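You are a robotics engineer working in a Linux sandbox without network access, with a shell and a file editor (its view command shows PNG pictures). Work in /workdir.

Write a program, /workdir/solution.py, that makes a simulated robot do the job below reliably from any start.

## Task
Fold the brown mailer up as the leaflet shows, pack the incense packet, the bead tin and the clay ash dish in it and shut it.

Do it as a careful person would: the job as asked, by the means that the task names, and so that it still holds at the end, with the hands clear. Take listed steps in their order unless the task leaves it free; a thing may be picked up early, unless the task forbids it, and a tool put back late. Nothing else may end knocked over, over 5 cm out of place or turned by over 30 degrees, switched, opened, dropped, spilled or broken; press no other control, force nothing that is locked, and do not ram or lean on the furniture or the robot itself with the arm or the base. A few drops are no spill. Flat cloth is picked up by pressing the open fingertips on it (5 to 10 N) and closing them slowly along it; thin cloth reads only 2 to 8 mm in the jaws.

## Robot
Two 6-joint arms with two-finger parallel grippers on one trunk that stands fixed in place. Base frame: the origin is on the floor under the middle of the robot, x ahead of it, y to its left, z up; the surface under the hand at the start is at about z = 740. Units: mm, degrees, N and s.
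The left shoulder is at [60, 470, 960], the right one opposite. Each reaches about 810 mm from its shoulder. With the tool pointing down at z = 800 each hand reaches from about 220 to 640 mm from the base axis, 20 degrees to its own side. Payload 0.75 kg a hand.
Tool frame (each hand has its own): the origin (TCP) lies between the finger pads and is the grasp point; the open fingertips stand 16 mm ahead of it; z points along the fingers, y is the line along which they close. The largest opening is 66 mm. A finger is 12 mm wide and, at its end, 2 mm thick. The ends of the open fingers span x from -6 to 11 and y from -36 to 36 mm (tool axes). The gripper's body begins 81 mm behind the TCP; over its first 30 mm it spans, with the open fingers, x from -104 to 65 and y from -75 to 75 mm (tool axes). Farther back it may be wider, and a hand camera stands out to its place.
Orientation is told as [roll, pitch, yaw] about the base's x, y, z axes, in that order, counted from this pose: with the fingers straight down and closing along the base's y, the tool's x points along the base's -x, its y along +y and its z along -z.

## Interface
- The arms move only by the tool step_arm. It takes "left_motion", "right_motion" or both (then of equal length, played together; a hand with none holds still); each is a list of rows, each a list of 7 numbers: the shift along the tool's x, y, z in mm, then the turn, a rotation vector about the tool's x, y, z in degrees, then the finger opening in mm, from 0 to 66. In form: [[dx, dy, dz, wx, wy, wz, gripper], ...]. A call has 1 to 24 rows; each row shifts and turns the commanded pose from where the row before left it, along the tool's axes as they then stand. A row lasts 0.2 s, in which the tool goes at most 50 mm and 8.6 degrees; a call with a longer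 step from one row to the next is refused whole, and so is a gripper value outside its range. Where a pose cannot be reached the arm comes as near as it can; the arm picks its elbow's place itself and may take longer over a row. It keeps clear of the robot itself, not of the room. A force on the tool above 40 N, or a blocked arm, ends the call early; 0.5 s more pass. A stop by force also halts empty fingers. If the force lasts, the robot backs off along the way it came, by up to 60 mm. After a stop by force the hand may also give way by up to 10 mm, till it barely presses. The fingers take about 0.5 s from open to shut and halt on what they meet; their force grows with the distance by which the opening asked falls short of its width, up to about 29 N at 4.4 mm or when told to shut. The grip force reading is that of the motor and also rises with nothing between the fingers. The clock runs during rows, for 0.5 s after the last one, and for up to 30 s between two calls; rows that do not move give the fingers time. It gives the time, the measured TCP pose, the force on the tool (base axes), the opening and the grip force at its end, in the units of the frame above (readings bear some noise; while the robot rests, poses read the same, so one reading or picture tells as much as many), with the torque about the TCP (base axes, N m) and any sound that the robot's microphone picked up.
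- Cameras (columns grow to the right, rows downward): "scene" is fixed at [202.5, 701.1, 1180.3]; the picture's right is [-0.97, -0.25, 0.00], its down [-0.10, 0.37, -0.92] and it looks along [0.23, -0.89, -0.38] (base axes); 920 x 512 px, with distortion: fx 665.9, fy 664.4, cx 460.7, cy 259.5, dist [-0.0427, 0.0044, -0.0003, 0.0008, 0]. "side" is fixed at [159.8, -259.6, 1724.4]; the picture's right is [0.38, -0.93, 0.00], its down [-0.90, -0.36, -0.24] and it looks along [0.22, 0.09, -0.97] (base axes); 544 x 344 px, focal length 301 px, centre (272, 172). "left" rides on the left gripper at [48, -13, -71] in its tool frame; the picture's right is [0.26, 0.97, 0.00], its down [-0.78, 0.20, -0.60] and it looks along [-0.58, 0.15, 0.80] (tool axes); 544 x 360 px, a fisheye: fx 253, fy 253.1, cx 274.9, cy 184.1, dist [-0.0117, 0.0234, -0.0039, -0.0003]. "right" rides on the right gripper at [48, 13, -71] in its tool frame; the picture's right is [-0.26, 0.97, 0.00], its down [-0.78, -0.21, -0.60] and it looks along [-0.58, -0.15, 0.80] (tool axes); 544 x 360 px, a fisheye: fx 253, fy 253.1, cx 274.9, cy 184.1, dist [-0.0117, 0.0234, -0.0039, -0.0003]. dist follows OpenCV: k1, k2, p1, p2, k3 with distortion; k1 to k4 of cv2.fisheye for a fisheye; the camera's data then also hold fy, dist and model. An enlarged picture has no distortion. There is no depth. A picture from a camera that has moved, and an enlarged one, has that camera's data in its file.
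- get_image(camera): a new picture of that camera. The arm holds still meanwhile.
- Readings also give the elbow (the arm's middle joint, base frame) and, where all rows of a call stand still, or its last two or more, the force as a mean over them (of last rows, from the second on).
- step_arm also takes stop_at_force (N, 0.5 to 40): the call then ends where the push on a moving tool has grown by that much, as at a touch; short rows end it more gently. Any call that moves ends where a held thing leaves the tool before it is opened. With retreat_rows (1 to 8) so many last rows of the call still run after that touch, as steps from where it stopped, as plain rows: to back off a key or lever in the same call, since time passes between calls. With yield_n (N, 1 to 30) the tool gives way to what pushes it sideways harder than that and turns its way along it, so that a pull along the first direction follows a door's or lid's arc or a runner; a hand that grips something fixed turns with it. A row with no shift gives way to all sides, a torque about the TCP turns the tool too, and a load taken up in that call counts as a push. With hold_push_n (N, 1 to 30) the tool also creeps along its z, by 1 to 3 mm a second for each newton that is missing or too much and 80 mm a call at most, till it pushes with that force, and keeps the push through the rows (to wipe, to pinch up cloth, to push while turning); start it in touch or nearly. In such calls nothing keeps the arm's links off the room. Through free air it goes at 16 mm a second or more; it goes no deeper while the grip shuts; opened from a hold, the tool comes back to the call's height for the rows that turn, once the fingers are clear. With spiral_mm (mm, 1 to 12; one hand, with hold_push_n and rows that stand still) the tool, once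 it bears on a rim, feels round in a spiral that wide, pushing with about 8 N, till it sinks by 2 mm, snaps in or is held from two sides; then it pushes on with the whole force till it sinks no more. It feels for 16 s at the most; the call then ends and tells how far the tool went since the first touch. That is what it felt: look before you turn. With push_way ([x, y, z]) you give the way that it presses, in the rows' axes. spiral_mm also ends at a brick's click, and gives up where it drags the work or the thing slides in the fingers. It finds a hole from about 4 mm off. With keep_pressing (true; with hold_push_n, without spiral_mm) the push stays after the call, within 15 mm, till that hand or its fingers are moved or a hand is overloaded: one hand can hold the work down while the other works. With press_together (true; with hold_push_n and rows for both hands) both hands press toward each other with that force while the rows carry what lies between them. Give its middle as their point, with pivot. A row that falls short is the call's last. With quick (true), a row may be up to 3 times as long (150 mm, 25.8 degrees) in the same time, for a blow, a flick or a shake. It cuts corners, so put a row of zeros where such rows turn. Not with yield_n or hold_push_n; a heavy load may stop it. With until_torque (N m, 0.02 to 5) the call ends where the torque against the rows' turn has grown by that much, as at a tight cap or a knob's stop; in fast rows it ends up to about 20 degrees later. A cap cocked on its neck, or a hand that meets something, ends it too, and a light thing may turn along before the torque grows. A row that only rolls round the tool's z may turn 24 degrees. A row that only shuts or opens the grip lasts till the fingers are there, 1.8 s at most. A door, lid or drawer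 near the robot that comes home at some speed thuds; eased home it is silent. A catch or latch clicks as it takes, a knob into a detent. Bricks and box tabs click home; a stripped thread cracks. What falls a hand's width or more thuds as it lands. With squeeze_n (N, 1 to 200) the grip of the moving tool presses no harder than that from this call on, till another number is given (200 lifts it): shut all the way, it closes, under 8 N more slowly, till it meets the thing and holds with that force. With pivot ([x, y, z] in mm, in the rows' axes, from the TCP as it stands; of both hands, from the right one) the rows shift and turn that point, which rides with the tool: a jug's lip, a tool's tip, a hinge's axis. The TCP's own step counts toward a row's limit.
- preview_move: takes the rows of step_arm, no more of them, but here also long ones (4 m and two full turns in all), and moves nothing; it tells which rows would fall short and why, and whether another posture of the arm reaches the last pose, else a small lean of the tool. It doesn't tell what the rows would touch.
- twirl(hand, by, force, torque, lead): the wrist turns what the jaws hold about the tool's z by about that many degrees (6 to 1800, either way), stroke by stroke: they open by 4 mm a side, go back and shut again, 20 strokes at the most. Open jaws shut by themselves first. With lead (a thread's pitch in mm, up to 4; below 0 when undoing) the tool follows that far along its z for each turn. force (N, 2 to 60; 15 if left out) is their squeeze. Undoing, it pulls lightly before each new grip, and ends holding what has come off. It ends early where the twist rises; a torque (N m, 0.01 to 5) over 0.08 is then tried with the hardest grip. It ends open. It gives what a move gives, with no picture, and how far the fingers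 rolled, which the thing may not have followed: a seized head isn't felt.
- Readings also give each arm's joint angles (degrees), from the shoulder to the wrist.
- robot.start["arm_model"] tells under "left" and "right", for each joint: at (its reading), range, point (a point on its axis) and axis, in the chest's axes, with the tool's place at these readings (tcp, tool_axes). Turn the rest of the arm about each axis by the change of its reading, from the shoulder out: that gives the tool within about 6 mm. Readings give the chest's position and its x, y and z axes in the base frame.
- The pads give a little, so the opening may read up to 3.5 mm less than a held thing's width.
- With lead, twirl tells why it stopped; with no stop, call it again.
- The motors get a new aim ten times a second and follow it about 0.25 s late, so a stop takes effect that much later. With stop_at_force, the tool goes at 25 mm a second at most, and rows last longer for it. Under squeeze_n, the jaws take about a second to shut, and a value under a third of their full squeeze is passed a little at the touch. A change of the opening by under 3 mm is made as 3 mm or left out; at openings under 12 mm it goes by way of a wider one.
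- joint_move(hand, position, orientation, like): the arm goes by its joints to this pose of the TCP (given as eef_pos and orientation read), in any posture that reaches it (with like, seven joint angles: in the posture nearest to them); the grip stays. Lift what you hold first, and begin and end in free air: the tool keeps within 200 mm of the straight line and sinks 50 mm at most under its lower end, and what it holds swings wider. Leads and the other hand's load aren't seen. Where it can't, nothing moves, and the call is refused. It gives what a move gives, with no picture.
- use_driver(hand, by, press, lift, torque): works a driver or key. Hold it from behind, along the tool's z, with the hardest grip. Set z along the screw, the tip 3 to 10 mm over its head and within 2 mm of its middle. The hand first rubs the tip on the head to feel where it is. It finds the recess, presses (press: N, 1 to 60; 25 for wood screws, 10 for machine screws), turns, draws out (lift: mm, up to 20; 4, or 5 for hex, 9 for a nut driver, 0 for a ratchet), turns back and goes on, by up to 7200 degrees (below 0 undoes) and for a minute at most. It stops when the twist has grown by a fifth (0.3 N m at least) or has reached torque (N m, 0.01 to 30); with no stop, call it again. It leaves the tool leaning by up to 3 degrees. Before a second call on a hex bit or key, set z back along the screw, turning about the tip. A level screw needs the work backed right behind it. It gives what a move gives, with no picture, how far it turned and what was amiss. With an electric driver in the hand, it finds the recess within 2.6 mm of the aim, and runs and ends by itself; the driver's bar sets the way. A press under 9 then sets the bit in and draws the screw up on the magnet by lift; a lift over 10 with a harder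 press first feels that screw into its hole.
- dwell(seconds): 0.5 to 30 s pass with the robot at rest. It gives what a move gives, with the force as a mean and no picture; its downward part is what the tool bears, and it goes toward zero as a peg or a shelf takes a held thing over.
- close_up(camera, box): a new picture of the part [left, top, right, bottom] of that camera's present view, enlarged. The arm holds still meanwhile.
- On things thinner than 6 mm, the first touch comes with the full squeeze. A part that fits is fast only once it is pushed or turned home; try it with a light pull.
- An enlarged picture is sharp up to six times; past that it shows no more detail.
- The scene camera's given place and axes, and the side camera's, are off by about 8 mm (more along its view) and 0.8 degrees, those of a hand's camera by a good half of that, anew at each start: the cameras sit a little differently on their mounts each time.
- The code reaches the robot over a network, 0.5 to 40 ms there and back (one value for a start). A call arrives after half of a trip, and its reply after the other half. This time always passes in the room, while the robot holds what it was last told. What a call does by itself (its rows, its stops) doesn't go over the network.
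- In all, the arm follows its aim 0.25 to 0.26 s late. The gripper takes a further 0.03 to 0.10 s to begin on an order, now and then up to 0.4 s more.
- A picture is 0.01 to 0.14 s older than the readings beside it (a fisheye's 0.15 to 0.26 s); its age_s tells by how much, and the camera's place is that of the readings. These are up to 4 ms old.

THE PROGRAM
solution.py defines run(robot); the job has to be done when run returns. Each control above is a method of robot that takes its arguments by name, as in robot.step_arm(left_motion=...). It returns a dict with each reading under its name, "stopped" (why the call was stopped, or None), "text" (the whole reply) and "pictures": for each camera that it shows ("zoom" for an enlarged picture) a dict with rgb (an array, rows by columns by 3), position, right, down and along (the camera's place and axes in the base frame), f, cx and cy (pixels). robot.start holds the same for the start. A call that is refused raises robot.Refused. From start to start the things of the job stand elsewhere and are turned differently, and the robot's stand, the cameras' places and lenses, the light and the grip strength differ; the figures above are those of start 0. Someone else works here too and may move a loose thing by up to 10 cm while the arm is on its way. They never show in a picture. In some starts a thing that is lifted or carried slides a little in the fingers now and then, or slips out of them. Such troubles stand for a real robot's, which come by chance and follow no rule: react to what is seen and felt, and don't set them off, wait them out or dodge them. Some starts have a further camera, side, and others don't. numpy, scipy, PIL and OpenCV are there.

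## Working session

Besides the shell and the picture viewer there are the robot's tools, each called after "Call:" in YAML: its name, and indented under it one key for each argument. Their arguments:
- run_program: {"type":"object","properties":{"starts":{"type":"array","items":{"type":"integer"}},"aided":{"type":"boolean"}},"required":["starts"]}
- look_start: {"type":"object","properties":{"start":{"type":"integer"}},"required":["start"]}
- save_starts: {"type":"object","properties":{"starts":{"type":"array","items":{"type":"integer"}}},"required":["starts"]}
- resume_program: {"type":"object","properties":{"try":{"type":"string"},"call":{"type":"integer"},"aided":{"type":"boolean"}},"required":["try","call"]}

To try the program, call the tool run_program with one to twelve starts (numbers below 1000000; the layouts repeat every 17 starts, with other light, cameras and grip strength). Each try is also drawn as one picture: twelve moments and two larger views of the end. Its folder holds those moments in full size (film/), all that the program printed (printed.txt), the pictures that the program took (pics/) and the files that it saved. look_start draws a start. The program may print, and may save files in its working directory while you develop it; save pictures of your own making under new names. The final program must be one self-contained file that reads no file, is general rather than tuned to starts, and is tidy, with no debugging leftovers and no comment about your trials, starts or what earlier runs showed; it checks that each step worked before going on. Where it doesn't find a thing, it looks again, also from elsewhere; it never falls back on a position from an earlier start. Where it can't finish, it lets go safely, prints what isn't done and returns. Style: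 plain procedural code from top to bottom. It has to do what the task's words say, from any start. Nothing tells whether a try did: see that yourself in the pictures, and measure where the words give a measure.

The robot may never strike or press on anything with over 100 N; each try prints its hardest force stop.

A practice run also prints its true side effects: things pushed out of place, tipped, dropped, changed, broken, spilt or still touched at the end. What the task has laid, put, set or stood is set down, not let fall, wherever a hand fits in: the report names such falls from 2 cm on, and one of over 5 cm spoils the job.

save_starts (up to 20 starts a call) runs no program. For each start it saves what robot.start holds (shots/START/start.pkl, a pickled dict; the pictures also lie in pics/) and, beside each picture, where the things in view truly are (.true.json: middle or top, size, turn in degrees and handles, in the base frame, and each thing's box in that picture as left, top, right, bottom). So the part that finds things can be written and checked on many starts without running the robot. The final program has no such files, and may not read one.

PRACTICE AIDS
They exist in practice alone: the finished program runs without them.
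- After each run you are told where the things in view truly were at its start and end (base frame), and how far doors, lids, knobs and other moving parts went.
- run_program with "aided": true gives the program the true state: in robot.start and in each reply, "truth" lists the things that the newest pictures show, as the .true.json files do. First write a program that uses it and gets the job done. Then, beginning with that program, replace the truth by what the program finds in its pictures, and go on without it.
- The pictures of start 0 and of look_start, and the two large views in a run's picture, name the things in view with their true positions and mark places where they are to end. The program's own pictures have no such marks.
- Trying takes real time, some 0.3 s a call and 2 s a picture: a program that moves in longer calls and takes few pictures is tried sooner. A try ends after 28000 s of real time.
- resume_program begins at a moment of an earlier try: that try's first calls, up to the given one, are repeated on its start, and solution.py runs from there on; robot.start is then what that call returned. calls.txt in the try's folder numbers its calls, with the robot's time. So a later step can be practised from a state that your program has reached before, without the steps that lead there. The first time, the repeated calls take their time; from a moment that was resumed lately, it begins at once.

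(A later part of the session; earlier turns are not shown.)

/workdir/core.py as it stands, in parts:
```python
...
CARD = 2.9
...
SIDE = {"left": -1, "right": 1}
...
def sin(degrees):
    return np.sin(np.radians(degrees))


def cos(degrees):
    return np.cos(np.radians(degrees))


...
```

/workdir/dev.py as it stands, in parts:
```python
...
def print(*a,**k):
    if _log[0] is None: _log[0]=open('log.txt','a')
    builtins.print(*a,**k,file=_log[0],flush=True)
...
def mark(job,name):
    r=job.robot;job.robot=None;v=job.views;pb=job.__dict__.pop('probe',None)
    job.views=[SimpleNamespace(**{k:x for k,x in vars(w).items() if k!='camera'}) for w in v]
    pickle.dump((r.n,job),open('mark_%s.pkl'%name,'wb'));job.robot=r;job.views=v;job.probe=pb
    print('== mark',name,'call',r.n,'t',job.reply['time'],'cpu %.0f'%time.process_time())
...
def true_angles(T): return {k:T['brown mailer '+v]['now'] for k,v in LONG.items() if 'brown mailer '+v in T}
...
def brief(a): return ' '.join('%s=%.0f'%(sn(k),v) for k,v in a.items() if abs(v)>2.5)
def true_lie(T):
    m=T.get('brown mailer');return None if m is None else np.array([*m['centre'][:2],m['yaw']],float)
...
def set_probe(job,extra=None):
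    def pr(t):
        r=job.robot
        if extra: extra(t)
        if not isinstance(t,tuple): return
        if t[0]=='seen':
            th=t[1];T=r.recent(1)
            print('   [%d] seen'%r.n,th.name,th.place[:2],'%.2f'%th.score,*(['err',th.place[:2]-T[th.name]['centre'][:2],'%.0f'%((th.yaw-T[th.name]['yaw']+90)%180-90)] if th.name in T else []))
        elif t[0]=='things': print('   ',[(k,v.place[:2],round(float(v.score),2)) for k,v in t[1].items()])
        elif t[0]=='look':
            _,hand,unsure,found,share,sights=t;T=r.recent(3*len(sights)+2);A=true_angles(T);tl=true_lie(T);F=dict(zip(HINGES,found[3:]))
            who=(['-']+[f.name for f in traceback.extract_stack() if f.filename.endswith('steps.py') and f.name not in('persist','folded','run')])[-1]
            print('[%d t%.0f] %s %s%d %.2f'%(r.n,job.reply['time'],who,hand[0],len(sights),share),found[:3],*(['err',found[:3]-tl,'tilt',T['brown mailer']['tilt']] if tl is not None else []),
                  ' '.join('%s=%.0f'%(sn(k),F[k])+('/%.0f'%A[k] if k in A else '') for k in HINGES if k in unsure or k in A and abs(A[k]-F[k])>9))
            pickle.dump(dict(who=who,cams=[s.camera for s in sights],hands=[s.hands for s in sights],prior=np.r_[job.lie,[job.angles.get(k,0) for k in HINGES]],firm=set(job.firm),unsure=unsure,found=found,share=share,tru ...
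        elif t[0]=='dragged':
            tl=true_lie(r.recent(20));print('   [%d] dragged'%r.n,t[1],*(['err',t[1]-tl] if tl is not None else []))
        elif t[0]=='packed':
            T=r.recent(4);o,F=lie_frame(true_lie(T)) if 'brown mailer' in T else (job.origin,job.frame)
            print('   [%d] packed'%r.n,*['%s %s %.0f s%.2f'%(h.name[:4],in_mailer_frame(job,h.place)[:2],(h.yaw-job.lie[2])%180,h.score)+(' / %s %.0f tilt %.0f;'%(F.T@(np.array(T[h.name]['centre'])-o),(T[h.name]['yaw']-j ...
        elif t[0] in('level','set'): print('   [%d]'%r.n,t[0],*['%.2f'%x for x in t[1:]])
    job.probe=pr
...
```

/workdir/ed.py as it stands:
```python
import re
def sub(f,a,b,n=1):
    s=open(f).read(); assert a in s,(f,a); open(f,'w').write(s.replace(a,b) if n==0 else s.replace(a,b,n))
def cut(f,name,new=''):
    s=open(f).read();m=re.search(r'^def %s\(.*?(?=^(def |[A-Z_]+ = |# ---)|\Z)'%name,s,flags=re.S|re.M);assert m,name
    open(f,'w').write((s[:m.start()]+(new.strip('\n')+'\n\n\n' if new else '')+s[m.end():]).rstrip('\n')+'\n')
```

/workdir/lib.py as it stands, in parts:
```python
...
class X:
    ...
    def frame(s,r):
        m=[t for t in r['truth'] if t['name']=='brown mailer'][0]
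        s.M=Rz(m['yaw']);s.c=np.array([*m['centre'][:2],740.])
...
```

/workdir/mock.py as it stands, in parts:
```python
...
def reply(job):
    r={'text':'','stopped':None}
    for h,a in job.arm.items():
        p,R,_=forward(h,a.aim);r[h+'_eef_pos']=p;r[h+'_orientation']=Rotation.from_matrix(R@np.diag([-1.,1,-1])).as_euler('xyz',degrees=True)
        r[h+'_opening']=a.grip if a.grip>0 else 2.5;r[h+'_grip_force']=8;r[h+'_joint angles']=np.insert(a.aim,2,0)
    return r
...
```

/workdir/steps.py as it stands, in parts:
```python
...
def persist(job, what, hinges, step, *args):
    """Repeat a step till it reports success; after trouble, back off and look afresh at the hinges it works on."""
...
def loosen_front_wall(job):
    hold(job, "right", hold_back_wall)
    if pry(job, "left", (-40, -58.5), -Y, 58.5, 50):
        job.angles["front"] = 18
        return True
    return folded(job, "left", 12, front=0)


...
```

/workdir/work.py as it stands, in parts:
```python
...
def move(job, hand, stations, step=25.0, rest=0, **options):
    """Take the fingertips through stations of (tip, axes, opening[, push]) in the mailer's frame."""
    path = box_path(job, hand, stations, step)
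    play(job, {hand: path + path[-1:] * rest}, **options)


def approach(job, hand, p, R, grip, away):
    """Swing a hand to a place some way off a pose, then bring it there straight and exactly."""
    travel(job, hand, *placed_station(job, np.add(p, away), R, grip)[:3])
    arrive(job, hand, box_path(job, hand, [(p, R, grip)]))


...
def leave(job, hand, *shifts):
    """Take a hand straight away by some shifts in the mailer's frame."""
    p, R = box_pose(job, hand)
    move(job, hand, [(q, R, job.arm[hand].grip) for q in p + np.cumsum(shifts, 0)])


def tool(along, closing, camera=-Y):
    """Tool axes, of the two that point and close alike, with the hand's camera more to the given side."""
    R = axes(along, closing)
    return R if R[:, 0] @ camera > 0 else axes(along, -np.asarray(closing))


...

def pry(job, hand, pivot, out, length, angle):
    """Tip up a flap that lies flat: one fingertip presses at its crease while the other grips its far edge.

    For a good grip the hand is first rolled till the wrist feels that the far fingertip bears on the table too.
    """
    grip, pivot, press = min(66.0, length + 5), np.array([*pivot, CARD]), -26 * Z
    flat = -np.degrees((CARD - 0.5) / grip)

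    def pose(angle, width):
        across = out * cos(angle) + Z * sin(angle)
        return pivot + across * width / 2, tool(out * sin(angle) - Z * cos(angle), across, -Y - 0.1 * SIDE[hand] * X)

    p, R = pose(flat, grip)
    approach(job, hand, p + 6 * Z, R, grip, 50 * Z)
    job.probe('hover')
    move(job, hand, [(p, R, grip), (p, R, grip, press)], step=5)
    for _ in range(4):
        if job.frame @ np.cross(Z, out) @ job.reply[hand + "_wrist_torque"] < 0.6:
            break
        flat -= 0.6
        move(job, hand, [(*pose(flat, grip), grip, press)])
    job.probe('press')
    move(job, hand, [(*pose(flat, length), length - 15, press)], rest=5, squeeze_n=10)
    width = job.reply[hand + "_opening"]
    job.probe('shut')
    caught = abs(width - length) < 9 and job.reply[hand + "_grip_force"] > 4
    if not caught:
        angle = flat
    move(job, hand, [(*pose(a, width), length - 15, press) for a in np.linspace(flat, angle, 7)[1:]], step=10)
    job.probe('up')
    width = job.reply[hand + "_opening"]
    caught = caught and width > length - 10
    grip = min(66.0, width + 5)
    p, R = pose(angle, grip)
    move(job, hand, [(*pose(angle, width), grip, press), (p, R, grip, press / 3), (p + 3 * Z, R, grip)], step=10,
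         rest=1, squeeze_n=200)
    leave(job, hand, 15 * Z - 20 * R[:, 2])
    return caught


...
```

```bash
cd /workdir && python3 - <<'E'
from ed import *
cut('work.py','pry','''
def pry(job, hand, pivot, out, length, angle):
    """Tip up a flap that lies flat: one fingertip presses at its crease while the other grips its far edge.

    The turn begins slowly, so that the far fingertip comes free of the table and slides up to the edge in time.
    """
    grip, pivot, press = min(66.0, length + 6), np.array([*pivot, CARD]), -26 * Z
    flat = -np.degrees((CARD - 0.5) / grip)

    def pose(angle, width):
        across = out * cos(angle) + Z * sin(angle)
        return pivot + across * width / 2, tool(out * sin(angle) - Z * cos(angle), across, -Y - 0.1 * SIDE[hand] * X)

    p, R = pose(flat, grip)
    approach(job, hand, p + 6 * Z, R, grip, 50 * Z)
    move(job, hand, [(p, R, grip), (p, R, grip, press)], step=5)
    job.probe(('pry', 'press', hand, out))
    move(job, hand, [(*pose(flat + a, length), length - 15, press) for a in (0,) * 6 + (0.3, 0.6, 0.9, 1.2)],
         squeeze_n=13)
    width = job.reply[hand + "_opening"]
    job.probe(('pry', 'shut', hand, out))
    caught = abs(width - length) < 9 and job.reply[hand + "_grip_force"] > 4
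    if not caught:
        angle = flat
    move(job, hand, [(*pose(a, width), length - 15, press) for a in np.linspace(flat + 1.2, angle, 7)[1:]], step=10)
    job.probe(('pry', 'up', hand, out))
    width = job.reply[hand + "_opening"]
    caught = caught and width > length - 10
    grip = min(66.0, width + 5)
    p, R = pose(angle, grip)
    move(job, hand, [(*pose(angle, width), grip, press), (p, R, grip, press / 3), (p + 3 * Z, R, grip)], step=10,
         rest=1, squeeze_n=200)
    leave(job, hand, 15 * Z - 20 * R[:, 2])
    return caught
''')
sub('steps.py','(-40, -58.5), -Y, 58.5, 50','(-40, -56), -Y, 61, 50')
sub('dev.py',"        elif t[0] in('level','set')","""        elif t[0]=='pry':
            _,w,h,out=t;q=job.reply
            print('   PRY',h[0],'front' if out[1] else 'inner',w,'T%.2f w%.1f gf%.0f'%(job.frame@np.cross(Z,out)@q[h+'_wrist_torque'],q[h+'_opening'],q[h+'_grip_force']),end='\\n' if w=='up' else '')
        elif t[0] in('level','set')""")
E
cat > xp.py <<'E'
from dev import *
def prys(job):
    for hand in ("right", "left"):
        persist(job, "pry up the %s inner wall" % hand, [hand + " inner"], loosen_inner_wall, hand)
    mark(job,'inner')
    persist(job, "pry up the front wall", ["front"], loosen_front_wall)
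E
cat build.py; grep -n "lean\b" route.py | head -3
```

```text
import re,sys
parts=[]
for f in 'core box see route fit work pack steps'.split():
    t=open('/workdir/%s.py'%f).read()
    t=re.sub(r'^from (core|box|see|route|fit|work|pack) import \*\n+','',t)
    t=re.sub(r'^ *job\.probe\(.*\)\n','',t,flags=re.M)
    parts.append(t.strip('\n'))
out='\n\n\n'.join(parts)+'\n'
assert 'probe' not in out
open(sys.argv[1] if len(sys.argv)>1 else '/workdir/final.py','w').write(out)
print(len(out.split('\n')),'lines')
```

Call:
run_program:
  starts: [1018,1005,1015,1016,8,10,4,2]
  aided: true

```text
start 1018: the program ran to its end; ended at 286 s after 168 calls; force stops 0; side effects: mailer is still touched; mailer back is still touched; mailer does not stay where it was left; picture: runs/083_start1018/film.png
truly, at the start (base frame, mm): brown mailer middle [342.0, -92.0, 741.0], turned -92.0 degrees; incense packet middle [436.0, -360.0, 749.0], turned 11.0 degrees; brown mailer inside top [346.0, -92.0, 743.0], turned -92.0 degrees; bead tin middle [267.0, 169.0, 749.0], turned -30.0 degrees; clay ash dish middle [425.0, -445.0, 748.0], turned 13.0 degrees; clay bough middle [425.0, -555.0, 784.0], turned 0.0 degrees; brown mailer left outer wall middle [348.0, 33.0, 741.0], turned to -0.0 degrees (shut 90.0, open 0.0); brown mailer left wall top middle [349.0, 67.0, 741.0], turned to 0.0 degrees (shut 90.0, open 0.0); clay wreath middle [467.0, -613.0, 809.0], turned 0.0 degrees; clay trunk middle [370.0, -613.0, 810.0], turned -90.0 degrees; brown mailer left inner wall middle [351.0, 102.0, 741.0], turned to 0.0 degrees (shut 90.0, open 0.0); brown mailer left back ear middle [431.0, 18.0, 741.0], turned to 0.0 degrees (shut 90.0, open 0.0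); brown mailer left front ear middle [263.0, 25.0, 741.0], turned to -0.0 degrees (shut 90.0, open 0.0); pegged painting block middle [425.0, -585.0, 756.0], turned -90.0 degrees; brown mailer right inner wall middle [334.0, -286.0, 741.0], turned to 0.0 degrees (shut 90.0, open 0.0); brown mailer back wall middle [428.0, -96.0, 741.0], turned to -0.0 degrees (shut 90.0, open 0.0)
truly, at the end (base frame, mm): brown mailer middle [367.0, 35.0, 756.0], turned -90.0 degrees; incense packet middle [436.0, -360.0, 749.0], turned 11.0 degrees; brown mailer inside top [371.0, 35.0, 756.0], turned -90.0 degrees; bead tin middle [523.0, 225.0, 749.0], turned -30.0 degrees; clay ash dish middle [425.0, -445.0, 748.0], turned 13.0 degrees; brown mailer right back ear middle [450.0, -79.0, 742.0], turned to 1.4 degrees (shut 90.0, open 0.0); brown mailer front wall middle [288.0, 34.0, 785.0], turned to 20.1 degrees (shut 90.0, open 0.0); brown mailer right lid wing middle [535.0, -70.0, 742.0], turned to 1.1 degrees (shut 90.0, open 0.0); brown mailer left front ear middle [289.0, 148.0, 787.0], turned to 0.0 degrees (shut 90.0, open 0.0); brown mailer back wall middle [451.0, 35.0, 743.0], turned to 13.1 degrees (shut 90.0, open 0.0); brown mailer lid middle [535.0, 35.0, 743.0], turned to 0.2 degrees (shut 90.0, open 0.0); brown mailer left outer wall middle [367.0, 160.0, 758.0], turned to 0.1 degrees (shut 90.0, open 0.0); brown mailer right outer wall middle [367.0, -90.0, 755.0], turned to 2.3 degrees (shut 90.0, open 0.0); brown mailer right wall top middle [368.0, -125.0, 755.0], turned to -0.7 degrees (shut 90.0, open 0.0); brown mailer left wall top middle [367.0, 195.0, 758.0], turned to -0.8 degrees (shut 90.0, open 0.0); brown mailer right inner wall middle [370.0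, -158.0, 763.0], turned to 13.5 degrees (shut 90.0, open 0.0)
truly, parts that move: brown mailer left outer wall turns from 90 (shut) to 0 (open) degrees: -0 at the start, -0.2 to 0.1 on the way, 0.1 at the end; brown mailer left wall top turns from 90 (shut) to 0 (open) degrees: 0 at the start, -0.9 to 1.5 on the way, -0.8 at the end; brown mailer left inner wall turns from 90 (shut) to 0 (open) degrees: 0 at the start, 0 to 39.1 on the way, 14.6 at the end; brown mailer left back ear turns from 90 (shut) to 0 (open) degrees: 0 at the start, 0 to 0.1 on the way, 0.1 at the end; brown mailer left front ear turns from 90 (shut) to 0 (open) degrees: -0 at the start, -0 to -0 on the way, 0 at the end; brown mailer right inner wall turns from 90 (shut) to 0 (open) degrees: 0 at the start, 0 to 39.1 on the way, 13.5 at the end; brown mailer back wall turns from 90 (shut) to 0 (open) degrees: -0 at the start, -0.1 to 13.1 on the way, 13.1 at the end; brown mailer right wall top turns from 90 (shut) to 0 (open) degrees: 0 at the start, -0.8 to 0.5 on the way, -0.7 at the end
DONE

start 1005: the program ran to its end; ended at 227 s after 133 calls; force stops 0; side effects: mailer back is still touched; picture: runs/083_start1005/film.png
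truly, at the start (base frame, mm): brown mailer middle [361.0, 95.0, 741.0], turned -79.0 degrees; incense packet middle [426.0, -223.0, 749.0], turned -178.0 degrees; brown mailer inside top [365.0, 96.0, 743.0], turned -79.0 degrees; bead tin middle [434.0, 375.0, 749.0], turned 172.0 degrees; clay ash dish middle [540.0, -129.0, 748.0], turned 169.0 degrees; brown mailer right inner wall middle [397.0, -95.0, 741.0], turned to 0.0 degrees (shut 90.0, open 0.0); brown mailer right wall top middle [391.0, -62.0, 741.0], turned to 0.0 degrees (shut 90.0, open 0.0); brown mailer right front ear middle [300.0, -32.0, 741.0], turned to -0.0 degrees (shut 90.0, open 0.0); brown mailer right outer wall middle [384.0, -28.0, 741.0], turned to -0.0 degrees (shut 90.0, open 0.0); brown mailer right back ear middle [465.0, -1.0, 741.0], turned to 0.0 degrees (shut 90.0, open 0.0); brown mailer left outer wall middle [338.0, 218.0, 741.0], turned to -0.0 degrees (shut 90.0, open 0.0); brown mailer left wall top middle [331.0, 252.0, 741.0], turned to 0.0 degrees (shut 90.0, open 0.0); brown mailer left inner wall middle [325.0, 286.0, 741.0], turned to 0.0 degrees (shut 90.0, open 0.0); brown mailer front wall middle [277.0, 79.0, 741.0], turned to 0.0 degrees (shut 90.0, open 0.0); brown mailer left back ear middle [423.0, 223.0, 741.0], turned to 0.0 degrees (shut 90.0, open 0.0); brown mailer left front ear middle [257.0, 191.0, 741.0], turned to -0.0 degrees (shut 90.0, open 0.0)
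truly, at the end (base frame, mm): brown mailer middle [369.0, 45.0, 742.0], turned -88.0 degrees; incense packet middle [460.0, -260.0, 749.0], turned -179.0 degrees; brown mailer inside top [373.0, 45.0, 743.0], turned -88.0 degrees; bead tin middle [434.0, 375.0, 749.0], turned 172.0 degrees; clay ash dish middle [540.0, -129.0, 748.0], turned 169.0 degrees; brown mailer right back ear middle [457.0, -66.0, 742.0], turned to 1.8 degrees (shut 90.0, open 0.0); brown mailer right lid wing middle [542.0, -55.0, 742.0], turned to 1.4 degrees (shut 90.0, open 0.0); brown mailer front wall middle [286.0, 43.0, 753.0], turned to 20.3 degrees (shut 90.0, open 0.0); brown mailer back wall middle [455.0, 47.0, 741.0], turned to 0.1 degrees (shut 90.0, open 0.0); brown mailer left front ear middle [284.0, 156.0, 752.0], turned to 0.0 degrees (shut 90.0, open 0.0); brown mailer lid middle [539.0, 50.0, 741.0], turned to 0.1 degrees (shut 90.0, open 0.0); brown mailer right outer wall middle [373.0, -80.0, 742.0], turned to 0.5 degrees (shut 90.0, open 0.0); brown mailer left outer wall middle [366.0, 170.0, 742.0], turned to 0.1 degrees (shut 90.0, open 0.0); brown mailer right wall top middle [374.0, -115.0, 742.0], turned to -1.0 degrees (shut 90.0, open 0.0); brown mailer left wall top middle [365.0, 205.0, 742.0], turned to -0.8 degrees (shut 90.0, open 0.0); brown mailer right inner wall middle [375.0, -148.0, 750.0], turned to 14.7 degrees (shut 90.0, open 0.0)
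truly, parts that move: brown mailer right inner wall turns from 90 (shut) to 0 (open) degrees: 0 at the start, 0 to 39.9 on the way, 14.7 at the end; brown mailer right wall top turns from 90 (shut) to 0 (open) degrees: 0 at the start, -1.1 to 0.3 on the way, -1 at the end; brown mailer right front ear turns from 90 (shut) to 0 (open) degrees: -0 at the start, -0 to -0 on the way, 0 at the end; brown mailer right outer wall turns from 90 (shut) to 0 (open) degrees: -0 at the start, -0.1 to 0.5 on the way, 0.5 at the end; brown mailer right back ear turns from 90 (shut) to 0 (open) degrees: 0 at the start, 0 to 1.8 on the way, 1.8 at the end; brown mailer left outer wall turns from 90 (shut) to 0 (open) degrees: -0 at the start, -0.2 to 0.1 on the way, 0.1 at the end; brown mailer left wall top turns from 90 (shut) to 0 (open) degrees: 0 at the start, -0.9 to 1.4 on the way, -0.8 at the end; brown mailer left inner wall turns from 90 (shut) to 0 (open) degrees: 0 at the start, 0 to 39.4 on the way, 14.6 at the end
DONE

start 1015: the program ran to its end; ended at 222 s after 131 calls; force stops 0; side effects: mailer is still touched; mailer back is still touched; mailer does not stay where it was left; picture: runs/083_start1015/film.png
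truly, at the start (base frame, mm): brown mailer middle [357.0, -145.0, 741.0], turned -97.0 degrees; incense packet middle [308.0, -463.0, 749.0], turned -121.0 degrees; brown mailer inside top [361.0, -146.0, 743.0], turned -97.0 degrees; bead tin middle [405.0, 168.0, 749.0], turned 162.0 degrees; clay ash dish middle [497.0, -410.0, 748.0], turned 48.0 degrees; brown mailer left front ear middle [287.0, -22.0, 741.0], turned to -0.0 degrees (shut 90.0, open 0.0); brown mailer left wall top middle [376.0, 13.0, 741.0], turned to 0.0 degrees (shut 90.0, open 0.0); brown mailer left outer wall middle [372.0, -21.0, 741.0], turned to -0.0 degrees (shut 90.0, open 0.0); brown mailer left inner wall middle [381.0, 47.0, 741.0], turned to 0.0 degrees (shut 90.0, open 0.0); brown mailer front wall middle [273.0, -135.0, 741.0], turned to 0.0 degrees (shut 90.0, open 0.0); brown mailer left back ear middle [454.0, -42.0, 741.0], turned to 0.0 degrees (shut 90.0, open 0.0); brown mailer back wall middle [442.0, -156.0, 741.0], turned to -0.0 degrees (shut 90.0, open 0.0); brown mailer right inner wall middle [334.0, -338.0, 741.0], turned to 0.0 degrees (shut 90.0, open 0.0); brown mailer right wall top middle [338.0, -304.0, 741.0], turned to 0.0 degrees (shut 90.0, open 0.0); brown mailer right outer wall middle [342.0, -269.0, 741.0], turned to -0.0 degrees (shut 90.0, open 0.0); brown mailer right front ear middle [260.0, -248.0, 741.0], turned to -0.0 degrees (shut 90.0, open 0.0)
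truly, at the end (base frame, mm): brown mailer middle [374.0, 29.0, 756.0], turned -91.0 degrees; incense packet middle [308.0, -463.0, 749.0], turned -121.0 degrees; brown mailer inside top [378.0, 29.0, 757.0], turned -91.0 degrees; bead tin middle [528.0, 246.0, 749.0], turned 162.0 degrees; clay ash dish middle [497.0, -410.0, 748.0], turned 48.0 degrees; brown mailer right back ear middle [456.0, -85.0, 742.0], turned to 2.4 degrees (shut 90.0, open 0.0); brown mailer front wall middle [295.0, 30.0, 785.0], turned to 20.3 degrees (shut 90.0, open 0.0); brown mailer right lid wing middle [541.0, -77.0, 742.0], turned to 1.8 degrees (shut 90.0, open 0.0); brown mailer left front ear middle [297.0, 143.0, 788.0], turned to 0.1 degrees (shut 90.0, open 0.0); brown mailer back wall middle [458.0, 29.0, 744.0], turned to 12.3 degrees (shut 90.0, open 0.0); brown mailer lid middle [542.0, 28.0, 744.0], turned to 0.3 degrees (shut 90.0, open 0.0); brown mailer left outer wall middle [376.0, 154.0, 760.0], turned to 0.1 degrees (shut 90.0, open 0.0); brown mailer right outer wall middle [373.0, -95.0, 754.0], turned to 2.7 degrees (shut 90.0, open 0.0); brown mailer right wall top middle [373.0, -130.0, 754.0], turned to -0.8 degrees (shut 90.0, open 0.0); brown mailer left wall top middle [376.0, 189.0, 761.0], turned to -0.8 degrees (shut 90.0, open 0.0); brown mailer right inner wall middle [374.0, -164.0, 762.0], turned to 14.6 degrees (shut 90.0, open 0.0)
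truly, parts that move: brown mailer left front ear turns from 90 (shut) to 0 (open) degrees: -0 at the start, -0 to 0.1 on the way, 0.1 at the end; brown mailer left wall top turns from 90 (shut) to 0 (open) degrees: 0 at the start, -0.8 to 1.4 on the way, -0.8 at the end; brown mailer left outer wall turns from 90 (shut) to 0 (open) degrees: -0 at the start, -0.2 to 0.1 on the way, 0.1 at the end; brown mailer left inner wall turns from 90 (shut) to 0 (open) degrees: 0 at the start, 0 to 39.4 on the way, 13.8 at the end; brown mailer front wall turns from 90 (shut) to 0 (open) degrees: 0 at the start, 0 to 50.7 on the way, 20.3 at the end; brown mailer left back ear turns from 90 (shut) to 0 (open) degrees: 0 at the start, 0 to 0.1 on the way, 0.1 at the end; brown mailer back wall turns from 90 (shut) to 0 (open) degrees: -0 at the start, -0.1 to 12.3 on the way, 12.3 at the end; brown mailer right inner wall turns from 90 (shut) to 0 (open) degrees: 0 at the start, 0 to 39.2 on the way, 14.6 at the end
DONE

start 1016: the program ran to its end; ended at 275 s after 167 calls; force stops 0; side effects: mailer back is still touched; picture: runs/083_start1016/film.png
truly, at the start (base frame, mm): brown mailer middle [334.0, 12.0, 741.0], turned -72.0 degrees; incense packet middle [500.0, -375.0, 749.0], turned -170.0 degrees; brown mailer inside top [338.0, 13.0, 743.0], turned -72.0 degrees; bead tin middle [446.0, 296.0, 749.0], turned -21.0 degrees; clay ash dish middle [586.0, -210.0, 748.0], turned 59.0 degrees; brown mailer left outer wall middle [295.0, 130.0, 741.0], turned to -0.0 degrees (shut 90.0, open 0.0); brown mailer left back ear middle [378.0, 146.0, 741.0], turned to 0.0 degrees (shut 90.0, open 0.0); brown mailer back wall middle [415.0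, 39.0, 741.0], turned to -0.0 degrees (shut 90.0, open 0.0); brown mailer right front ear middle [290.0, -123.0, 741.0], turned to -0.0 degrees (shut 90.0, open 0.0); brown mailer left wall top middle [284.0, 164.0, 741.0], turned to 0.0 degrees (shut 90.0, open 0.0); brown mailer right outer wall middle [373.0, -107.0, 741.0], turned to -0.0 degrees (shut 90.0, open 0.0); brown mailer right wall top middle [384.0, -140.0, 741.0], turned to 0.0 degrees (shut 90.0, open 0.0); brown mailer right inner wall middle [395.0, -173.0, 741.0], turned to 0.0 degrees (shut 90.0, open 0.0); brown mailer left front ear middle [219.0, 93.0, 741.0], turned to -0.0 degrees (shut 90.0, open 0.0); brown mailer left inner wall middle [273.0, 196.0, 741.0], turned to 0.0 degrees (shut 90.0, open 0.0); brown mailer front wall middle [253.0, -15.0, 741.0], turned to 0.0 degrees (shut 90.0, open 0.0)
truly, at the end (base frame, mm): brown mailer middle [366.0, 34.0, 742.0], turned -89.0 degrees; incense packet middle [500.0, -375.0, 749.0], turned -170.0 degrees; brown mailer inside top [370.0, 34.0, 743.0], turned -89.0 degrees; bead tin middle [448.0, 325.0, 749.0], turned -21.0 degrees; clay ash dish middle [586.0, -210.0, 748.0], turned 59.0 degrees; brown mailer right back ear middle [452.0, -78.0, 742.0], turned to 1.4 degrees (shut 90.0, open 0.0); brown mailer right lid wing middle [537.0, -67.0, 742.0], turned to 1.1 degrees (shut 90.0, open 0.0); brown mailer front wall middle [282.0, 33.0, 753.0], turned to 20.2 degrees (shut 90.0, open 0.0); brown mailer back wall middle [451.0, 36.0, 741.0], turned to 0.0 degrees (shut 90.0, open 0.0); brown mailer left front ear middle [281.0, 146.0, 752.0], turned to 0.1 degrees (shut 90.0, open 0.0); brown mailer lid middle [535.0, 38.0, 741.0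], turned to 0.1 degrees (shut 90.0, open 0.0); brown mailer right outer wall middle [368.0, -91.0, 742.0], turned to 0.4 degrees (shut 90.0, open 0.0); brown mailer left outer wall middle [363.0, 159.0, 742.0], turned to 0.0 degrees (shut 90.0, open 0.0); brown mailer right wall top middle [369.0, -126.0, 742.0], turned to -0.8 degrees (shut 90.0, open 0.0); brown mailer left wall top middle [362.0, 194.0, 742.0], turned to -0.8 degrees (shut 90.0, open 0.0); brown mailer right inner wall middle [370.0, -159.0, 749.0], turned to 14.2 degrees (shut 90.0, open 0.0)
truly, parts that move: brown mailer left outer wall turns from 90 (shut) to 0 (open) degrees: -0 at the start, -0.2 to 0.1 on the way, 0 at the end; brown mailer left back ear turns from 90 (shut) to 0 (open) degrees: 0 at the start, 0 to 0.1 on the way, 0.1 at the end; brown mailer back wall turns from 90 (shut) to 0 (open) degrees: -0 at the start, -0.1 to 1.2 on the way, 0 at the end; brown mailer right front ear turns from 90 (shut) to 0 (open) degrees: -0 at the start, -0 to 0.1 on the way, 0.1 at the end; brown mailer left wall top turns from 90 (shut) to 0 (open) degrees: 0 at the start, -0.9 to 1.2 on the way, -0.8 at the end; brown mailer right outer wall turns from 90 (shut) to 0 (open) degrees: -0 at the start, -0.1 to 0.4 on the way, 0.4 at the end; brown mailer right wall top turns from 90 (shut) to 0 (open) degrees: 0 at the start, -0.9 to 0.3 on the way, -0.8 at the end; brown mailer right inner wall turns from 90 (shut) to 0 (open) degrees: 0 at the start, 0 to 40.1 on the way, 14.2 at the end
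DONE

start 8: the program ran to its end; ended at 247 s after 151 calls; force stops 0; side effects: mailer back is still touched; picture: runs/083_start8/film.png
truly, at the start (base frame, mm): brown mailer middle [361.0, -25.0, 741.0], turned -110.0 degrees; incense packet middle [405.0, -299.0, 749.0], turned -31.0 degrees; brown mailer inside top [365.0, -26.0, 743.0], turned -110.0 degrees; bead tin middle [547.0, 171.0, 749.0], turned -144.0 degrees; clay ash dish middle [541.0, -300.0, 748.0], turned -173.0 degrees; brown mailer left front ear middle [321.0, 111.0, 741.0], turned to -0.0 degrees (shut 90.0, open 0.0); brown mailer left outer wall middle [404.0, 92.0, 741.0], turned to -0.0 degrees (shut 90.0, open 0.0); brown mailer front wall middle [281.0, 5.0, 741.0], turned to 0.0 degrees (shut 90.0, open 0.0); brown mailer left wall top middle [416.0, 125.0, 741.0], turned to 0.0 degrees (shut 90.0, open 0.0); brown mailer right inner wall middle [294.0, -207.0, 741.0], turned to 0.0 degrees (shut 90.0, open 0.0); brown mailer left inner wall middle [428.0, 157.0, 741.0], turned to 0.0 degrees (shut 90.0, open 0.0); brown mailer left back ear middle [479.0, 53.0, 741.0], turned to 0.0 degrees (shut 90.0, open 0.0); brown mailer right wall top middle [305.0, -175.0, 741.0], turned to 0.0 degrees (shut 90.0, open 0.0); clay bough middle [475.0, -455.0, 784.0], turned 0.0 degrees; brown mailer back wall middle [441.0, -55.0, 741.0], turned to -0.0 degrees (shut 90.0, open 0.0); clay trunk middle [420.0, -513.0, 810.0], turned -90.0 degrees
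truly, at the end (base frame, mm): brown mailer middle [367.0, 31.0, 742.0], turned -92.0 degrees; incense packet middle [535.0, -204.0, 749.0], turned -32.0 degrees; brown mailer inside top [371.0, 31.0, 743.0], turned -92.0 degrees; bead tin middle [544.0, 224.0, 749.0], turned -145.0 degrees; clay ash dish middle [541.0, -300.0, 748.0], turned -173.0 degrees; brown mailer right back ear middle [448.0, -86.0, 742.0], turned to 1.9 degrees (shut 90.0, open 0.0); brown mailer right lid wing middle [533.0, -80.0, 742.0], turned to 1.5 degrees (shut 90.0, open 0.0); brown mailer front wall middle [284.0, 33.0, 754.0], turned to 22.5 degrees (shut 90.0, open 0.0); brown mailer back wall middle [453.0, 28.0, 741.0], turned to 0.1 degrees (shut 90.0, open 0.0); brown mailer left front ear middle [289.0, 147.0, 753.0], turned to 0.0 degrees (shut 90.0, open 0.0); brown mailer lid middle [536.0, 25.0, 741.0], turned to 0.1 degrees (shut 90.0, open 0.0); brown mailer left outer wall middle [371.0, 156.0, 742.0], turned to 0.3 degrees (shut 90.0, open 0.0); brown mailer right outer wall middle [363.0, -94.0, 742.0], turned to 0.4 degrees (shut 90.0, open 0.0); brown mailer right wall top middle [362.0, -129.0, 742.0], turned to -0.7 degrees (shut 90.0, open 0.0); brown mailer left wall top middle [372.0, 190.0, 742.0], turned to -0.7 degrees (shut 90.0, open 0.0); brown mailer right inner wall middle [361.0, -163.0, 749.0], turned to 13.7 degrees (shut 90.0, open 0.0)
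truly, parts that move: brown mailer left front ear turns from 90 (shut) to 0 (open) degrees: -0 at the start, -0 to -0 on the way, 0 at the end; brown mailer left outer wall turns from 90 (shut) to 0 (open) degrees: -0 at the start, -0.2 to 0.3 on the way, 0.3 at the end; brown mailer front wall turns from 90 (shut) to 0 (open) degrees: 0 at the start, 0 to 50.6 on the way, 22.5 at the end; brown mailer left wall top turns from 90 (shut) to 0 (open) degrees: 0 at the start, -0.9 to 1.6 on the way, -0.7 at the end; brown mailer right inner wall turns from 90 (shut) to 0 (open) degrees: 0 at the start, 0 to 39.2 on the way, 13.7 at the end; brown mailer left inner wall turns from 90 (shut) to 0 (open) degrees: 0 at the start, 0 to 40.4 on the way, 14.7 at the end; brown mailer left back ear turns from 90 (shut) to 0 (open) degrees: 0 at the start, 0 to 0.1 on the way, 0.1 at the end; brown mailer right wall top turns from 90 (shut) to 0 (open) degrees: 0 at the start, -0.8 to 0.4 on the way, -0.7 at the end
DONE

start 10: the program ran to its end; ended at 292 s after 168 calls; force stops 0; side effects: mailer is still touched; mailer front is still touched; mailer back is still touched; picture: runs/083_start10/film.png
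truly, at the start (base frame, mm): brown mailer middle [380.0, -95.0, 741.0], turned -115.0 degrees; incense packet middle [451.0, -367.0, 749.0], turned 167.0 degrees; brown mailer inside top [383.0, -96.0, 743.0], turned -115.0 degrees; bead tin middle [572.0, 183.0, 749.0], turned -153.0 degrees; clay ash dish middle [429.0, -290.0, 748.0], turned -7.0 degrees; brown mailer left front ear middle [351.0, 44.0, 741.0], turned to -0.0 degrees (shut 90.0, open 0.0); brown mailer left outer wall middle [432.0, 19.0, 741.0], turned to -0.0 degrees (shut 90.0, open 0.0); brown mailer left wall top middle [446.0, 51.0, 741.0], turned to 0.0 degrees (shut 90.0, open 0.0); brown mailer front wall middle [302.0, -59.0, 741.0], turned to 0.0 degrees (shut 90.0, open 0.0); brown mailer left inner wall middle [461.0, 82.0, 741.0], turned to 0.0 degrees (shut 90.0, open 0.0); brown mailer left back ear middle [504.0, -26.0, 741.0], turned to 0.0 degrees (shut 90.0, open 0.0); clay trunk middle [420.0, -513.0, 810.0], turned -90.0 degrees; clay bough middle [475.0, -455.0, 784.0], turned 0.0 degrees; brown mailer back wall middle [457.0, -130.0, 741.0], turned to -0.0 degrees (shut 90.0, open 0.0); brown mailer right front ear middle [256.0, -163.0, 741.0], turned to -0.0 degrees (shut 90.0, open 0.0); clay wreath middle [517.0, -513.0, 809.0], turned 0.0 degrees
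truly, at the end (base frame, mm): brown mailer middle [362.0, 36.0, 756.0], turned -91.0 degrees; incense packet middle [451.0, -367.0, 749.0], turned 167.0 degrees; brown mailer inside top [366.0, 36.0, 757.0], turned -91.0 degrees; bead tin middle [570.0, 224.0, 749.0], turned -153.0 degrees; clay ash dish middle [429.0, -290.0, 748.0], turned -7.0 degrees; brown mailer right back ear middle [443.0, -79.0, 742.0], turned to 1.7 degrees (shut 90.0, open 0.0); brown mailer front wall middle [283.0, 37.0, 785.0], turned to 20.2 degrees (shut 90.0, open 0.0); brown mailer right lid wing middle [528.0, -72.0, 742.0], turned to 1.4 degrees (shut 90.0, open 0.0); brown mailer left front ear middle [286.0, 150.0, 788.0], turned to 0.1 degrees (shut 90.0, open 0.0); brown mailer back wall middle [446.0, 35.0, 744.0], turned to 12.8 degrees (shut 90.0, open 0.0); brown mailer lid middle [530.0, 33.0, 743.0], turned to 0.3 degrees (shut 90.0, open 0.0); brown mailer right outer wall middle [360.0, -89.0, 754.0], turned to 2.3 degrees (shut 90.0, open 0.0); brown mailer left outer wall middle [364.0, 161.0, 759.0], turned to 0.1 degrees (shut 90.0, open 0.0); brown mailer right wall top middle [360.0, -124.0, 755.0], turned to -1.0 degrees (shut 90.0, open 0.0); brown mailer left wall top middle [365.0, 196.0, 760.0], turned to -0.7 degrees (shut 90.0, open 0.0); brown mailer right inner wall middle [361.0, -157.0, 762.0], turned to 14.1 degrees (shut 90.0, open 0.0)
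truly, parts that move: brown mailer left front ear turns from 90 (shut) to 0 (open) degrees: -0 at the start, -0 to 0.1 on the way, 0.1 at the end; brown mailer left outer wall turns from 90 (shut) to 0 (open) degrees: -0 at the start, -0.2 to 0.1 on the way, 0.1 at the end; brown mailer left wall top turns from 90 (shut) to 0 (open) degrees: 0 at the start, -0.7 to 1.3 on the way, -0.7 at the end; brown mailer front wall turns from 90 (shut) to 0 (open) degrees: 0 at the start, 0 to 50.4 on the way, 20.2 at the end; brown mailer left inner wall turns from 90 (shut) to 0 (open) degrees: 0 at the start, 0 to 39.7 on the way, 14.1 at the end; brown mailer left back ear turns from 90 (shut) to 0 (open) degrees: 0 at the start, 0 to 0.1 on the way, 0.1 at the end; brown mailer back wall turns from 90 (shut) to 0 (open) degrees: -0 at the start, -0.1 to 12.8 on the way, 12.8 at the end; brown mailer right front ear turns from 90 (shut) to 0 (open) degrees: -0 at the start, -0 to 0.1 on the way, 0.1 at the end
DONE

start 4: the program ran to its end; ended at 290 s after 167 calls; force stops 0; side effects: mailer is still touched; mailer back is still touched; picture: runs/083_start4/film.png
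truly, at the start (base frame, mm): brown mailer middle [373.0, -67.0, 741.0], turned -77.0 degrees; incense packet middle [321.0, -357.0, 749.0], turned 145.0 degrees; brown mailer inside top [377.0, -66.0, 743.0], turned -77.0 degrees; bead tin middle [567.0, 291.0, 749.0], turned 32.0 degrees; clay ash dish middle [567.0, -237.0, 748.0], turned -143.0 degrees; brown mailer left outer wall middle [345.0, 55.0, 741.0], turned to -0.0 degrees (shut 90.0, open 0.0); brown mailer left wall top middle [337.0, 89.0, 741.0], turned to 0.0 degrees (shut 90.0, open 0.0); brown mailer left inner wall middle [329.0, 122.0, 741.0], turned to 0.0 degrees (shut 90.0, open 0.0); brown mailer left back ear middle [429.0, 63.0, 741.0], turned to 0.0 degrees (shut 90.0, open 0.0); brown mailer left front ear middle [265.0, 25.0, 741.0], turned to -0.0 degrees (shut 90.0, open 0.0); brown mailer right front ear middle [317.0, -197.0, 741.0], turned to -0.0 degrees (shut 90.0, open 0.0); brown mailer right wall top middle [410.0, -222.0, 741.0], turned to 0.0 degrees (shut 90.0, open 0.0); brown mailer right outer wall middle [402.0, -188.0, 741.0], turned to -0.0 degrees (shut 90.0, open 0.0); brown mailer right inner wall middle [418.0, -256.0, 741.0], turned to 0.0 degrees (shut 90.0, open 0.0); brown mailer back wall middle [457.0, -47.0, 741.0], turned to -0.0 degrees (shut 90.0, open 0.0); brown mailer front wall middle [290.0, -86.0, 741.0], turned to 0.0 degrees (shut 90.0, open 0.0)
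truly, at the end (base frame, mm): brown mailer middle [371.0, 35.0, 754.0], turned -89.0 degrees; incense packet middle [461.0, -263.0, 749.0], turned 144.0 degrees; brown mailer inside top [375.0, 35.0, 755.0], turned -89.0 degrees; bead tin middle [567.0, 291.0, 749.0], turned 32.0 degrees; clay ash dish middle [567.0, -237.0, 748.0], turned -143.0 degrees; brown mailer right back ear middle [456.0, -76.0, 742.0], turned to 1.5 degrees (shut 90.0, open 0.0); brown mailer front wall middle [292.0, 33.0, 783.0], turned to 20.9 degrees (shut 90.0, open 0.0); brown mailer right lid wing middle [542.0, -66.0, 742.0], turned to 1.1 degrees (shut 90.0, open 0.0); brown mailer left front ear middle [290.0, 147.0, 784.0], turned to 0.0 degrees (shut 90.0, open 0.0); brown mailer back wall middle [455.0, 37.0, 743.0], turned to 12.0 degrees (shut 90.0, open 0.0); brown mailer lid middle [539.0, 39.0, 743.0], turned to 0.2 degrees (shut 90.0, open 0.0); brown mailer right outer wall middle [374.0, -90.0, 754.0], turned to 2.3 degrees (shut 90.0, open 0.0); brown mailer left outer wall middle [368.0, 160.0, 756.0], turned to 0.1 degrees (shut 90.0, open 0.0); brown mailer right wall top middle [375.0, -125.0, 754.0], turned to -0.5 degrees (shut 90.0, open 0.0); brown mailer left wall top middle [367.0, 195.0, 757.0], turned to -0.9 degrees (shut 90.0, open 0.0); brown mailer right inner wall middle [378.0, -158.0, 763.0], turned to 15.1 degrees (shut 90.0, open 0.0)
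truly, parts that move: brown mailer left outer wall turns from 90 (shut) to 0 (open) degrees: -0 at the start, -0.2 to 0.1 on the way, 0.1 at the end; brown mailer left wall top turns from 90 (shut) to 0 (open) degrees: 0 at the start, -0.9 to 1.5 on the way, -0.9 at the end; brown mailer left inner wall turns from 90 (shut) to 0 (open) degrees: 0 at the start, 0 to 39.5 on the way, 13.8 at the end; brown mailer left back ear turns from 90 (shut) to 0 (open) degrees: 0 at the start, 0 to 0.1 on the way, 0.1 at the end; brown mailer left front ear turns from 90 (shut) to 0 (open) degrees: -0 at the start, -0 to -0 on the way, 0 at the end; brown mailer right front ear turns from 90 (shut) to 0 (open) degrees: -0 at the start, -0 to 0.1 on the way, 0.1 at the end; brown mailer right wall top turns from 90 (shut) to 0 (open) degrees: 0 at the start, -0.9 to 0.3 on the way, -0.5 at the end; brown mailer right outer wall turns from 90 (shut) to 0 (open) degrees: -0 at the start, -0.1 to 2.3 on the way, 2.3 at the end
DONE

start 2: the program ran to its end; ended at 237 s after 150 calls; force stops 0; side effects: mailer back is still touched; picture: runs/083_start2/film.png
truly, at the start (base frame, mm): brown mailer middle [361.0, 95.0, 741.0], turned -79.0 degrees; incense packet middle [426.0, -223.0, 749.0], turned -178.0 degrees; brown mailer inside top [365.0, 96.0, 743.0], turned -79.0 degrees; bead tin middle [434.0, 375.0, 749.0], turned 172.0 degrees; clay ash dish middle [540.0, -129.0, 748.0], turned 169.0 degrees; brown mailer left outer wall middle [338.0, 218.0, 741.0], turned to -0.0 degrees (shut 90.0, open 0.0); brown mailer left back ear middle [423.0, 223.0, 741.0], turned to 0.0 degrees (shut 90.0, open 0.0); brown mailer left wall top middle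 [331.0, 252.0, 741.0], turned to 0.0 degrees (shut 90.0, open 0.0); brown mailer right inner wall middle [397.0, -95.0, 741.0], turned to 0.0 degrees (shut 90.0, open 0.0); brown mailer back wall middle [445.0, 111.0, 741.0], turned to -0.0 degrees (shut 90.0, open 0.0); brown mailer right wall top middle [391.0, -62.0, 741.0], turned to 0.0 degrees (shut 90.0, open 0.0); brown mailer left inner wall middle [325.0, 286.0, 741.0], turned to 0.0 degrees (shut 90.0, open 0.0); brown mailer left front ear middle [257.0, 191.0, 741.0], turned to -0.0 degrees (shut 90.0, open 0.0); brown mailer right front ear middle [300.0, -32.0, 741.0], turned to -0.0 degrees (shut 90.0, open 0.0); brown mailer right outer wall middle [384.0, -28.0, 741.0], turned to -0.0 degrees (shut 90.0, open 0.0); brown mailer front wall middle [277.0, 79.0, 741.0], turned to 0.0 degrees (shut 90.0, open 0.0)
truly, at the end (base frame, mm): brown mailer middle [371.0, 40.0, 742.0], turned -89.0 degrees; incense packet middle [461.0, -260.0, 749.0], turned -178.0 degrees; brown mailer inside top [375.0, 40.0, 743.0], turned -89.0 degrees; bead tin middle [434.0, 375.0, 749.0], turned 172.0 degrees; clay ash dish middle [528.0, -154.0, 748.0], turned 169.0 degrees; brown mailer right back ear middle [458.0, -72.0, 742.0], turned to 1.4 degrees (shut 90.0, open 0.0); brown mailer right lid wing middle [543.0, -62.0, 742.0], turned to 1.0 degrees (shut 90.0, open 0.0); brown mailer front wall middle [288.0, 38.0, 753.0], turned to 20.5 degrees (shut 90.0, open 0.0); brown mailer back wall middle [457.0, 42.0, 741.0], turned to 0.0 degrees (shut 90.0, open 0.0); brown mailer left front ear middle [286.0, 152.0, 752.0], turned to 0.1 degrees (shut 90.0, open 0.0); brown mailer lid middle [540.0, 44.0, 741.0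], turned to 0.1 degrees (shut 90.0, open 0.0); brown mailer left outer wall middle [368.0, 165.0, 742.0], turned to 0.1 degrees (shut 90.0, open 0.0); brown mailer right outer wall middle [374.0, -85.0, 742.0], turned to 0.5 degrees (shut 90.0, open 0.0); brown mailer right wall top middle [375.0, -120.0, 742.0], turned to -0.9 degrees (shut 90.0, open 0.0); brown mailer left wall top middle [368.0, 200.0, 742.0], turned to -1.0 degrees (shut 90.0, open 0.0); brown mailer right inner wall middle [375.0, -153.0, 749.0], turned to 13.6 degrees (shut 90.0, open 0.0)
truly, parts that move: brown mailer left outer wall turns from 90 (shut) to 0 (open) degrees: -0 at the start, -0.2 to 0.2 on the way, 0.1 at the end; brown mailer left back ear turns from 90 (shut) to 0 (open) degrees: 0 at the start, 0 to 0.1 on the way, 0.1 at the end; brown mailer left wall top turns from 90 (shut) to 0 (open) degrees: 0 at the start, -1.1 to 1.5 on the way, -1 at the end; brown mailer right inner wall turns from 90 (shut) to 0 (open) degrees: 0 at the start, 0 to 38.9 on the way, 13.6 at the end; brown mailer back wall turns from 90 (shut) to 0 (open) degrees: -0 at the start, -0.1 to 0.2 on the way, 0 at the end; brown mailer right wall top turns from 90 (shut) to 0 (open) degrees: 0 at the start, -0.9 to 0.6 on the way, -0.9 at the end; brown mailer left inner wall turns from 90 (shut) to 0 (open) degrees: 0 at the start, 0 to 39.2 on the way, 13.5 at the end; brown mailer left front ear turns from 90 (shut) to 0 (open) degrees: -0 at the start, -0 to 0.1 on the way, 0.1 at the end
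DONE
```

```bash
cd /workdir && for d in runs/083_start*; do echo $d; grep -h "PRY" $d/log.txt | sed 's/   PRY . \(front\|inner\) \(shut\|up\)/ |/g' | cut -c1-260; done; sed -n 655,705p runs/081_start1006/calls.txt | tr '\n' ';'
```

```text
runs/083_start10
   PRY r inner press T1.08 w65.3 gf0 | T0.85 w56.4 gf12 | T0.59 w56.2 gf11
   PRY l inner press T0.78 w65.0 gf0 | T0.77 w59.3 gf12 | T0.50 w58.3 gf12
   PRY l front press T0.77 w65.5 gf0 | T0.81 w59.8 gf12 | T0.51 w59.5 gf11
runs/083_start1005
   PRY r inner press T0.31 w64.6 gf0 | T0.72 w57.4 gf12 | T0.46 w57.3 gf10
   PRY l inner press T0.58 w65.8 gf0 | T0.82 w59.2 gf11 | T0.53 w58.2 gf11
   PRY l front press T-0.71 w65.9 gf0 | T0.83 w58.6 gf12 | T0.40 w58.4 gf11
runs/083_start1015
   PRY r inner press T0.85 w65.6 gf0 | T0.76 w58.1 gf10 | T0.46 w57.8 gf12
   PRY l inner press T0.21 w66.0 gf0 | T0.73 w60.7 gf12 | T0.46 w58.1 gf11
   PRY l front press T-0.60 w66.0 gf0 | T0.81 w60.9 gf12 | T0.41 w60.2 gf12
runs/083_start1016
   PRY r inner press T0.56 w65.0 gf0 | T0.79 w58.1 gf13 | T0.39 w57.7 gf12
   PRY l inner press T0.38 w64.7 gf0 | T0.70 w58.1 gf13 | T0.41 w57.8 gf11
   PRY l front press T0.71 w65.6 gf0 | T0.77 w59.3 gf12 | T0.43 w59.2 gf12
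runs/083_start1018
   PRY r inner press T-0.02 w65.9 gf0 | T0.84 w60.8 gf12 | T0.48 w58.3 gf12
   PRY l inner press T0.22 w65.5 gf0 | T0.74 w58.3 gf12 | T0.44 w58.0 gf11
   PRY l front press T0.79 w65.9 gf0 | T0.77 w58.0 gf12 | T0.46 w57.6 gf11
runs/083_start2
   PRY r inner press T0.47 w63.2 gf0 | T0.59 w58.5 gf11 | T0.42 w58.2 gf12
   PRY l inner press T0.73 w66.0 gf1 | T0.72 w58.2 gf12 | T0.55 w57.7 gf12
   PRY l front press T-0.33 w65.8 gf0 | T0.81 w57.7 gf12 | T0.38 w57.5 gf12
runs/083_start4
   PRY r inner press T0.85 w64.5 gf0 | T0.74 w58.3 gf11 | T0.43 w57.7 gf11
   PRY l inner press T0.28 w66.0 gf0 | T0.74 w58.3 gf11 | T0.45 w57.7 gf11
   PRY l front press T0.93 w66.0 gf0 | T0.82 w59.5 gf11 | T0.41 w59.5 gf11
runs/083_start8
   PRY r inner press T-0.57 w64.6 gf0 | T0.77 w60.1 gf12 | T0.50 w58.2 gf12
   PRY l inner press T0.80 w65.5 gf0 | T0.76 w57.0 gf12 | T0.40 w56.9 gf12
   PRY l front press T-0.48 w65.5 gf0 | T0.73 w59.8 gf11 | T0.43 w59.5 gf13
```

```bash
cd /workdir && wc -l runs/081_start1006/calls.txt; head -3 runs/081_start1006/calls.txt; tail -75 runs/081_start1006/calls.txt | tr '\n' ';'
cat > solution.py <<'E'
import sys; sys.path.insert(0,'/workdir')
from dev import *
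def run(robot):
    r=robot.close_up(camera='scene',box=[440,200,760,420])
    cv2.imwrite('z.png',r['pictures']['zoom']['rgb'][:,:,::-1])
    T={t['name']:t for t in r['truth']}
    builtins.print(brief(true_angles(T)),true_lie(T),[(k,T[k]['centre'],T[k]['yaw']) for k in SIZES if k in T])
E
```

```text
642 runs/081_start1006/calls.txt
1 4.8 s step_arm
2 7.8 s step_arm
3 7.8 s get_image
568 1061.8 s step_arm;569 1061.8 s get_image;570 1065.0 s step_arm;571 1068.2 s step_arm;572 1070.8 s step_arm;573 1070.8 s get_image;574 1073.2 s step_arm;575 1073.2 s get_image;576 1076.0 s step_arm;577 1077.4 s step_arm;578 1078.1 s step_arm;579 1078.8 s step_arm;580 1079.5 s step_arm;581 1081.2 s step_arm;582 1083.5 s step_arm;583 1083.5 s get_image;584 1086.0 s step_arm;585 1086.0 s get_image;586 1091.6 s step_arm;587 1092.8 s step_arm;588 1094.2 s step_arm;589 1094.9 s step_arm;590 1095.6 s step_arm;591 1097.1 s step_arm;592 1102.4 s step_arm;593 1105.2 s step_arm;594 1109.7 s dwell;595 1113.6 s step_arm;596 1115.3 s step_arm;597 1120.3 s step_arm;598 1120.3 s get_image;599 1122.7 s step_arm;600 1122.7 s get_image;601 1128.7 s step_arm;602 1129.6 s step_arm;603 1130.7 s step_arm;604 1131.4 s step_arm;605 1132.1 s step_arm;606 1132.8 s step_arm;607 1134.1 s step_arm;608 1135.4 s step_arm;609 1136.1 s step_arm;610 1136.8 s step_arm;611 1138.1 s step_arm;612 1138.8 s step_arm;613 1140.0 s step_arm;614 1140.7 s step_arm;615 1141.4 s step_arm;616 1142.5 s step_arm;617 1143.2 s step_arm;618 1143.9 s step_arm;619 1145.0 s step_arm;620 1145.7 s step_arm;621 1146.4 s step_arm;622 1147.9 s step_arm;623 1148.6 s step_arm;624 1149.3 s step_arm;625 1150.8 s step_arm;626 1151.5 s step_arm;627 1152.8 s step_arm;628 1153.9 s step_arm;629 1155.0 s step_arm;630 1156.2 s step_arm;631 1157.3 s step_arm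;632 1167.8 s dwell;633 1169.5 s step_arm;634 1170.8 s step_arm;635 1172.3 s step_arm;636 1173.6 s step_arm;637 1179.0 s step_arm;638 1181.3 s step_arm;639 1181.3 s get_image;640 1183.8 s step_arm;641 1183.8 s get_image;642 1187.8 s step_arm;
```

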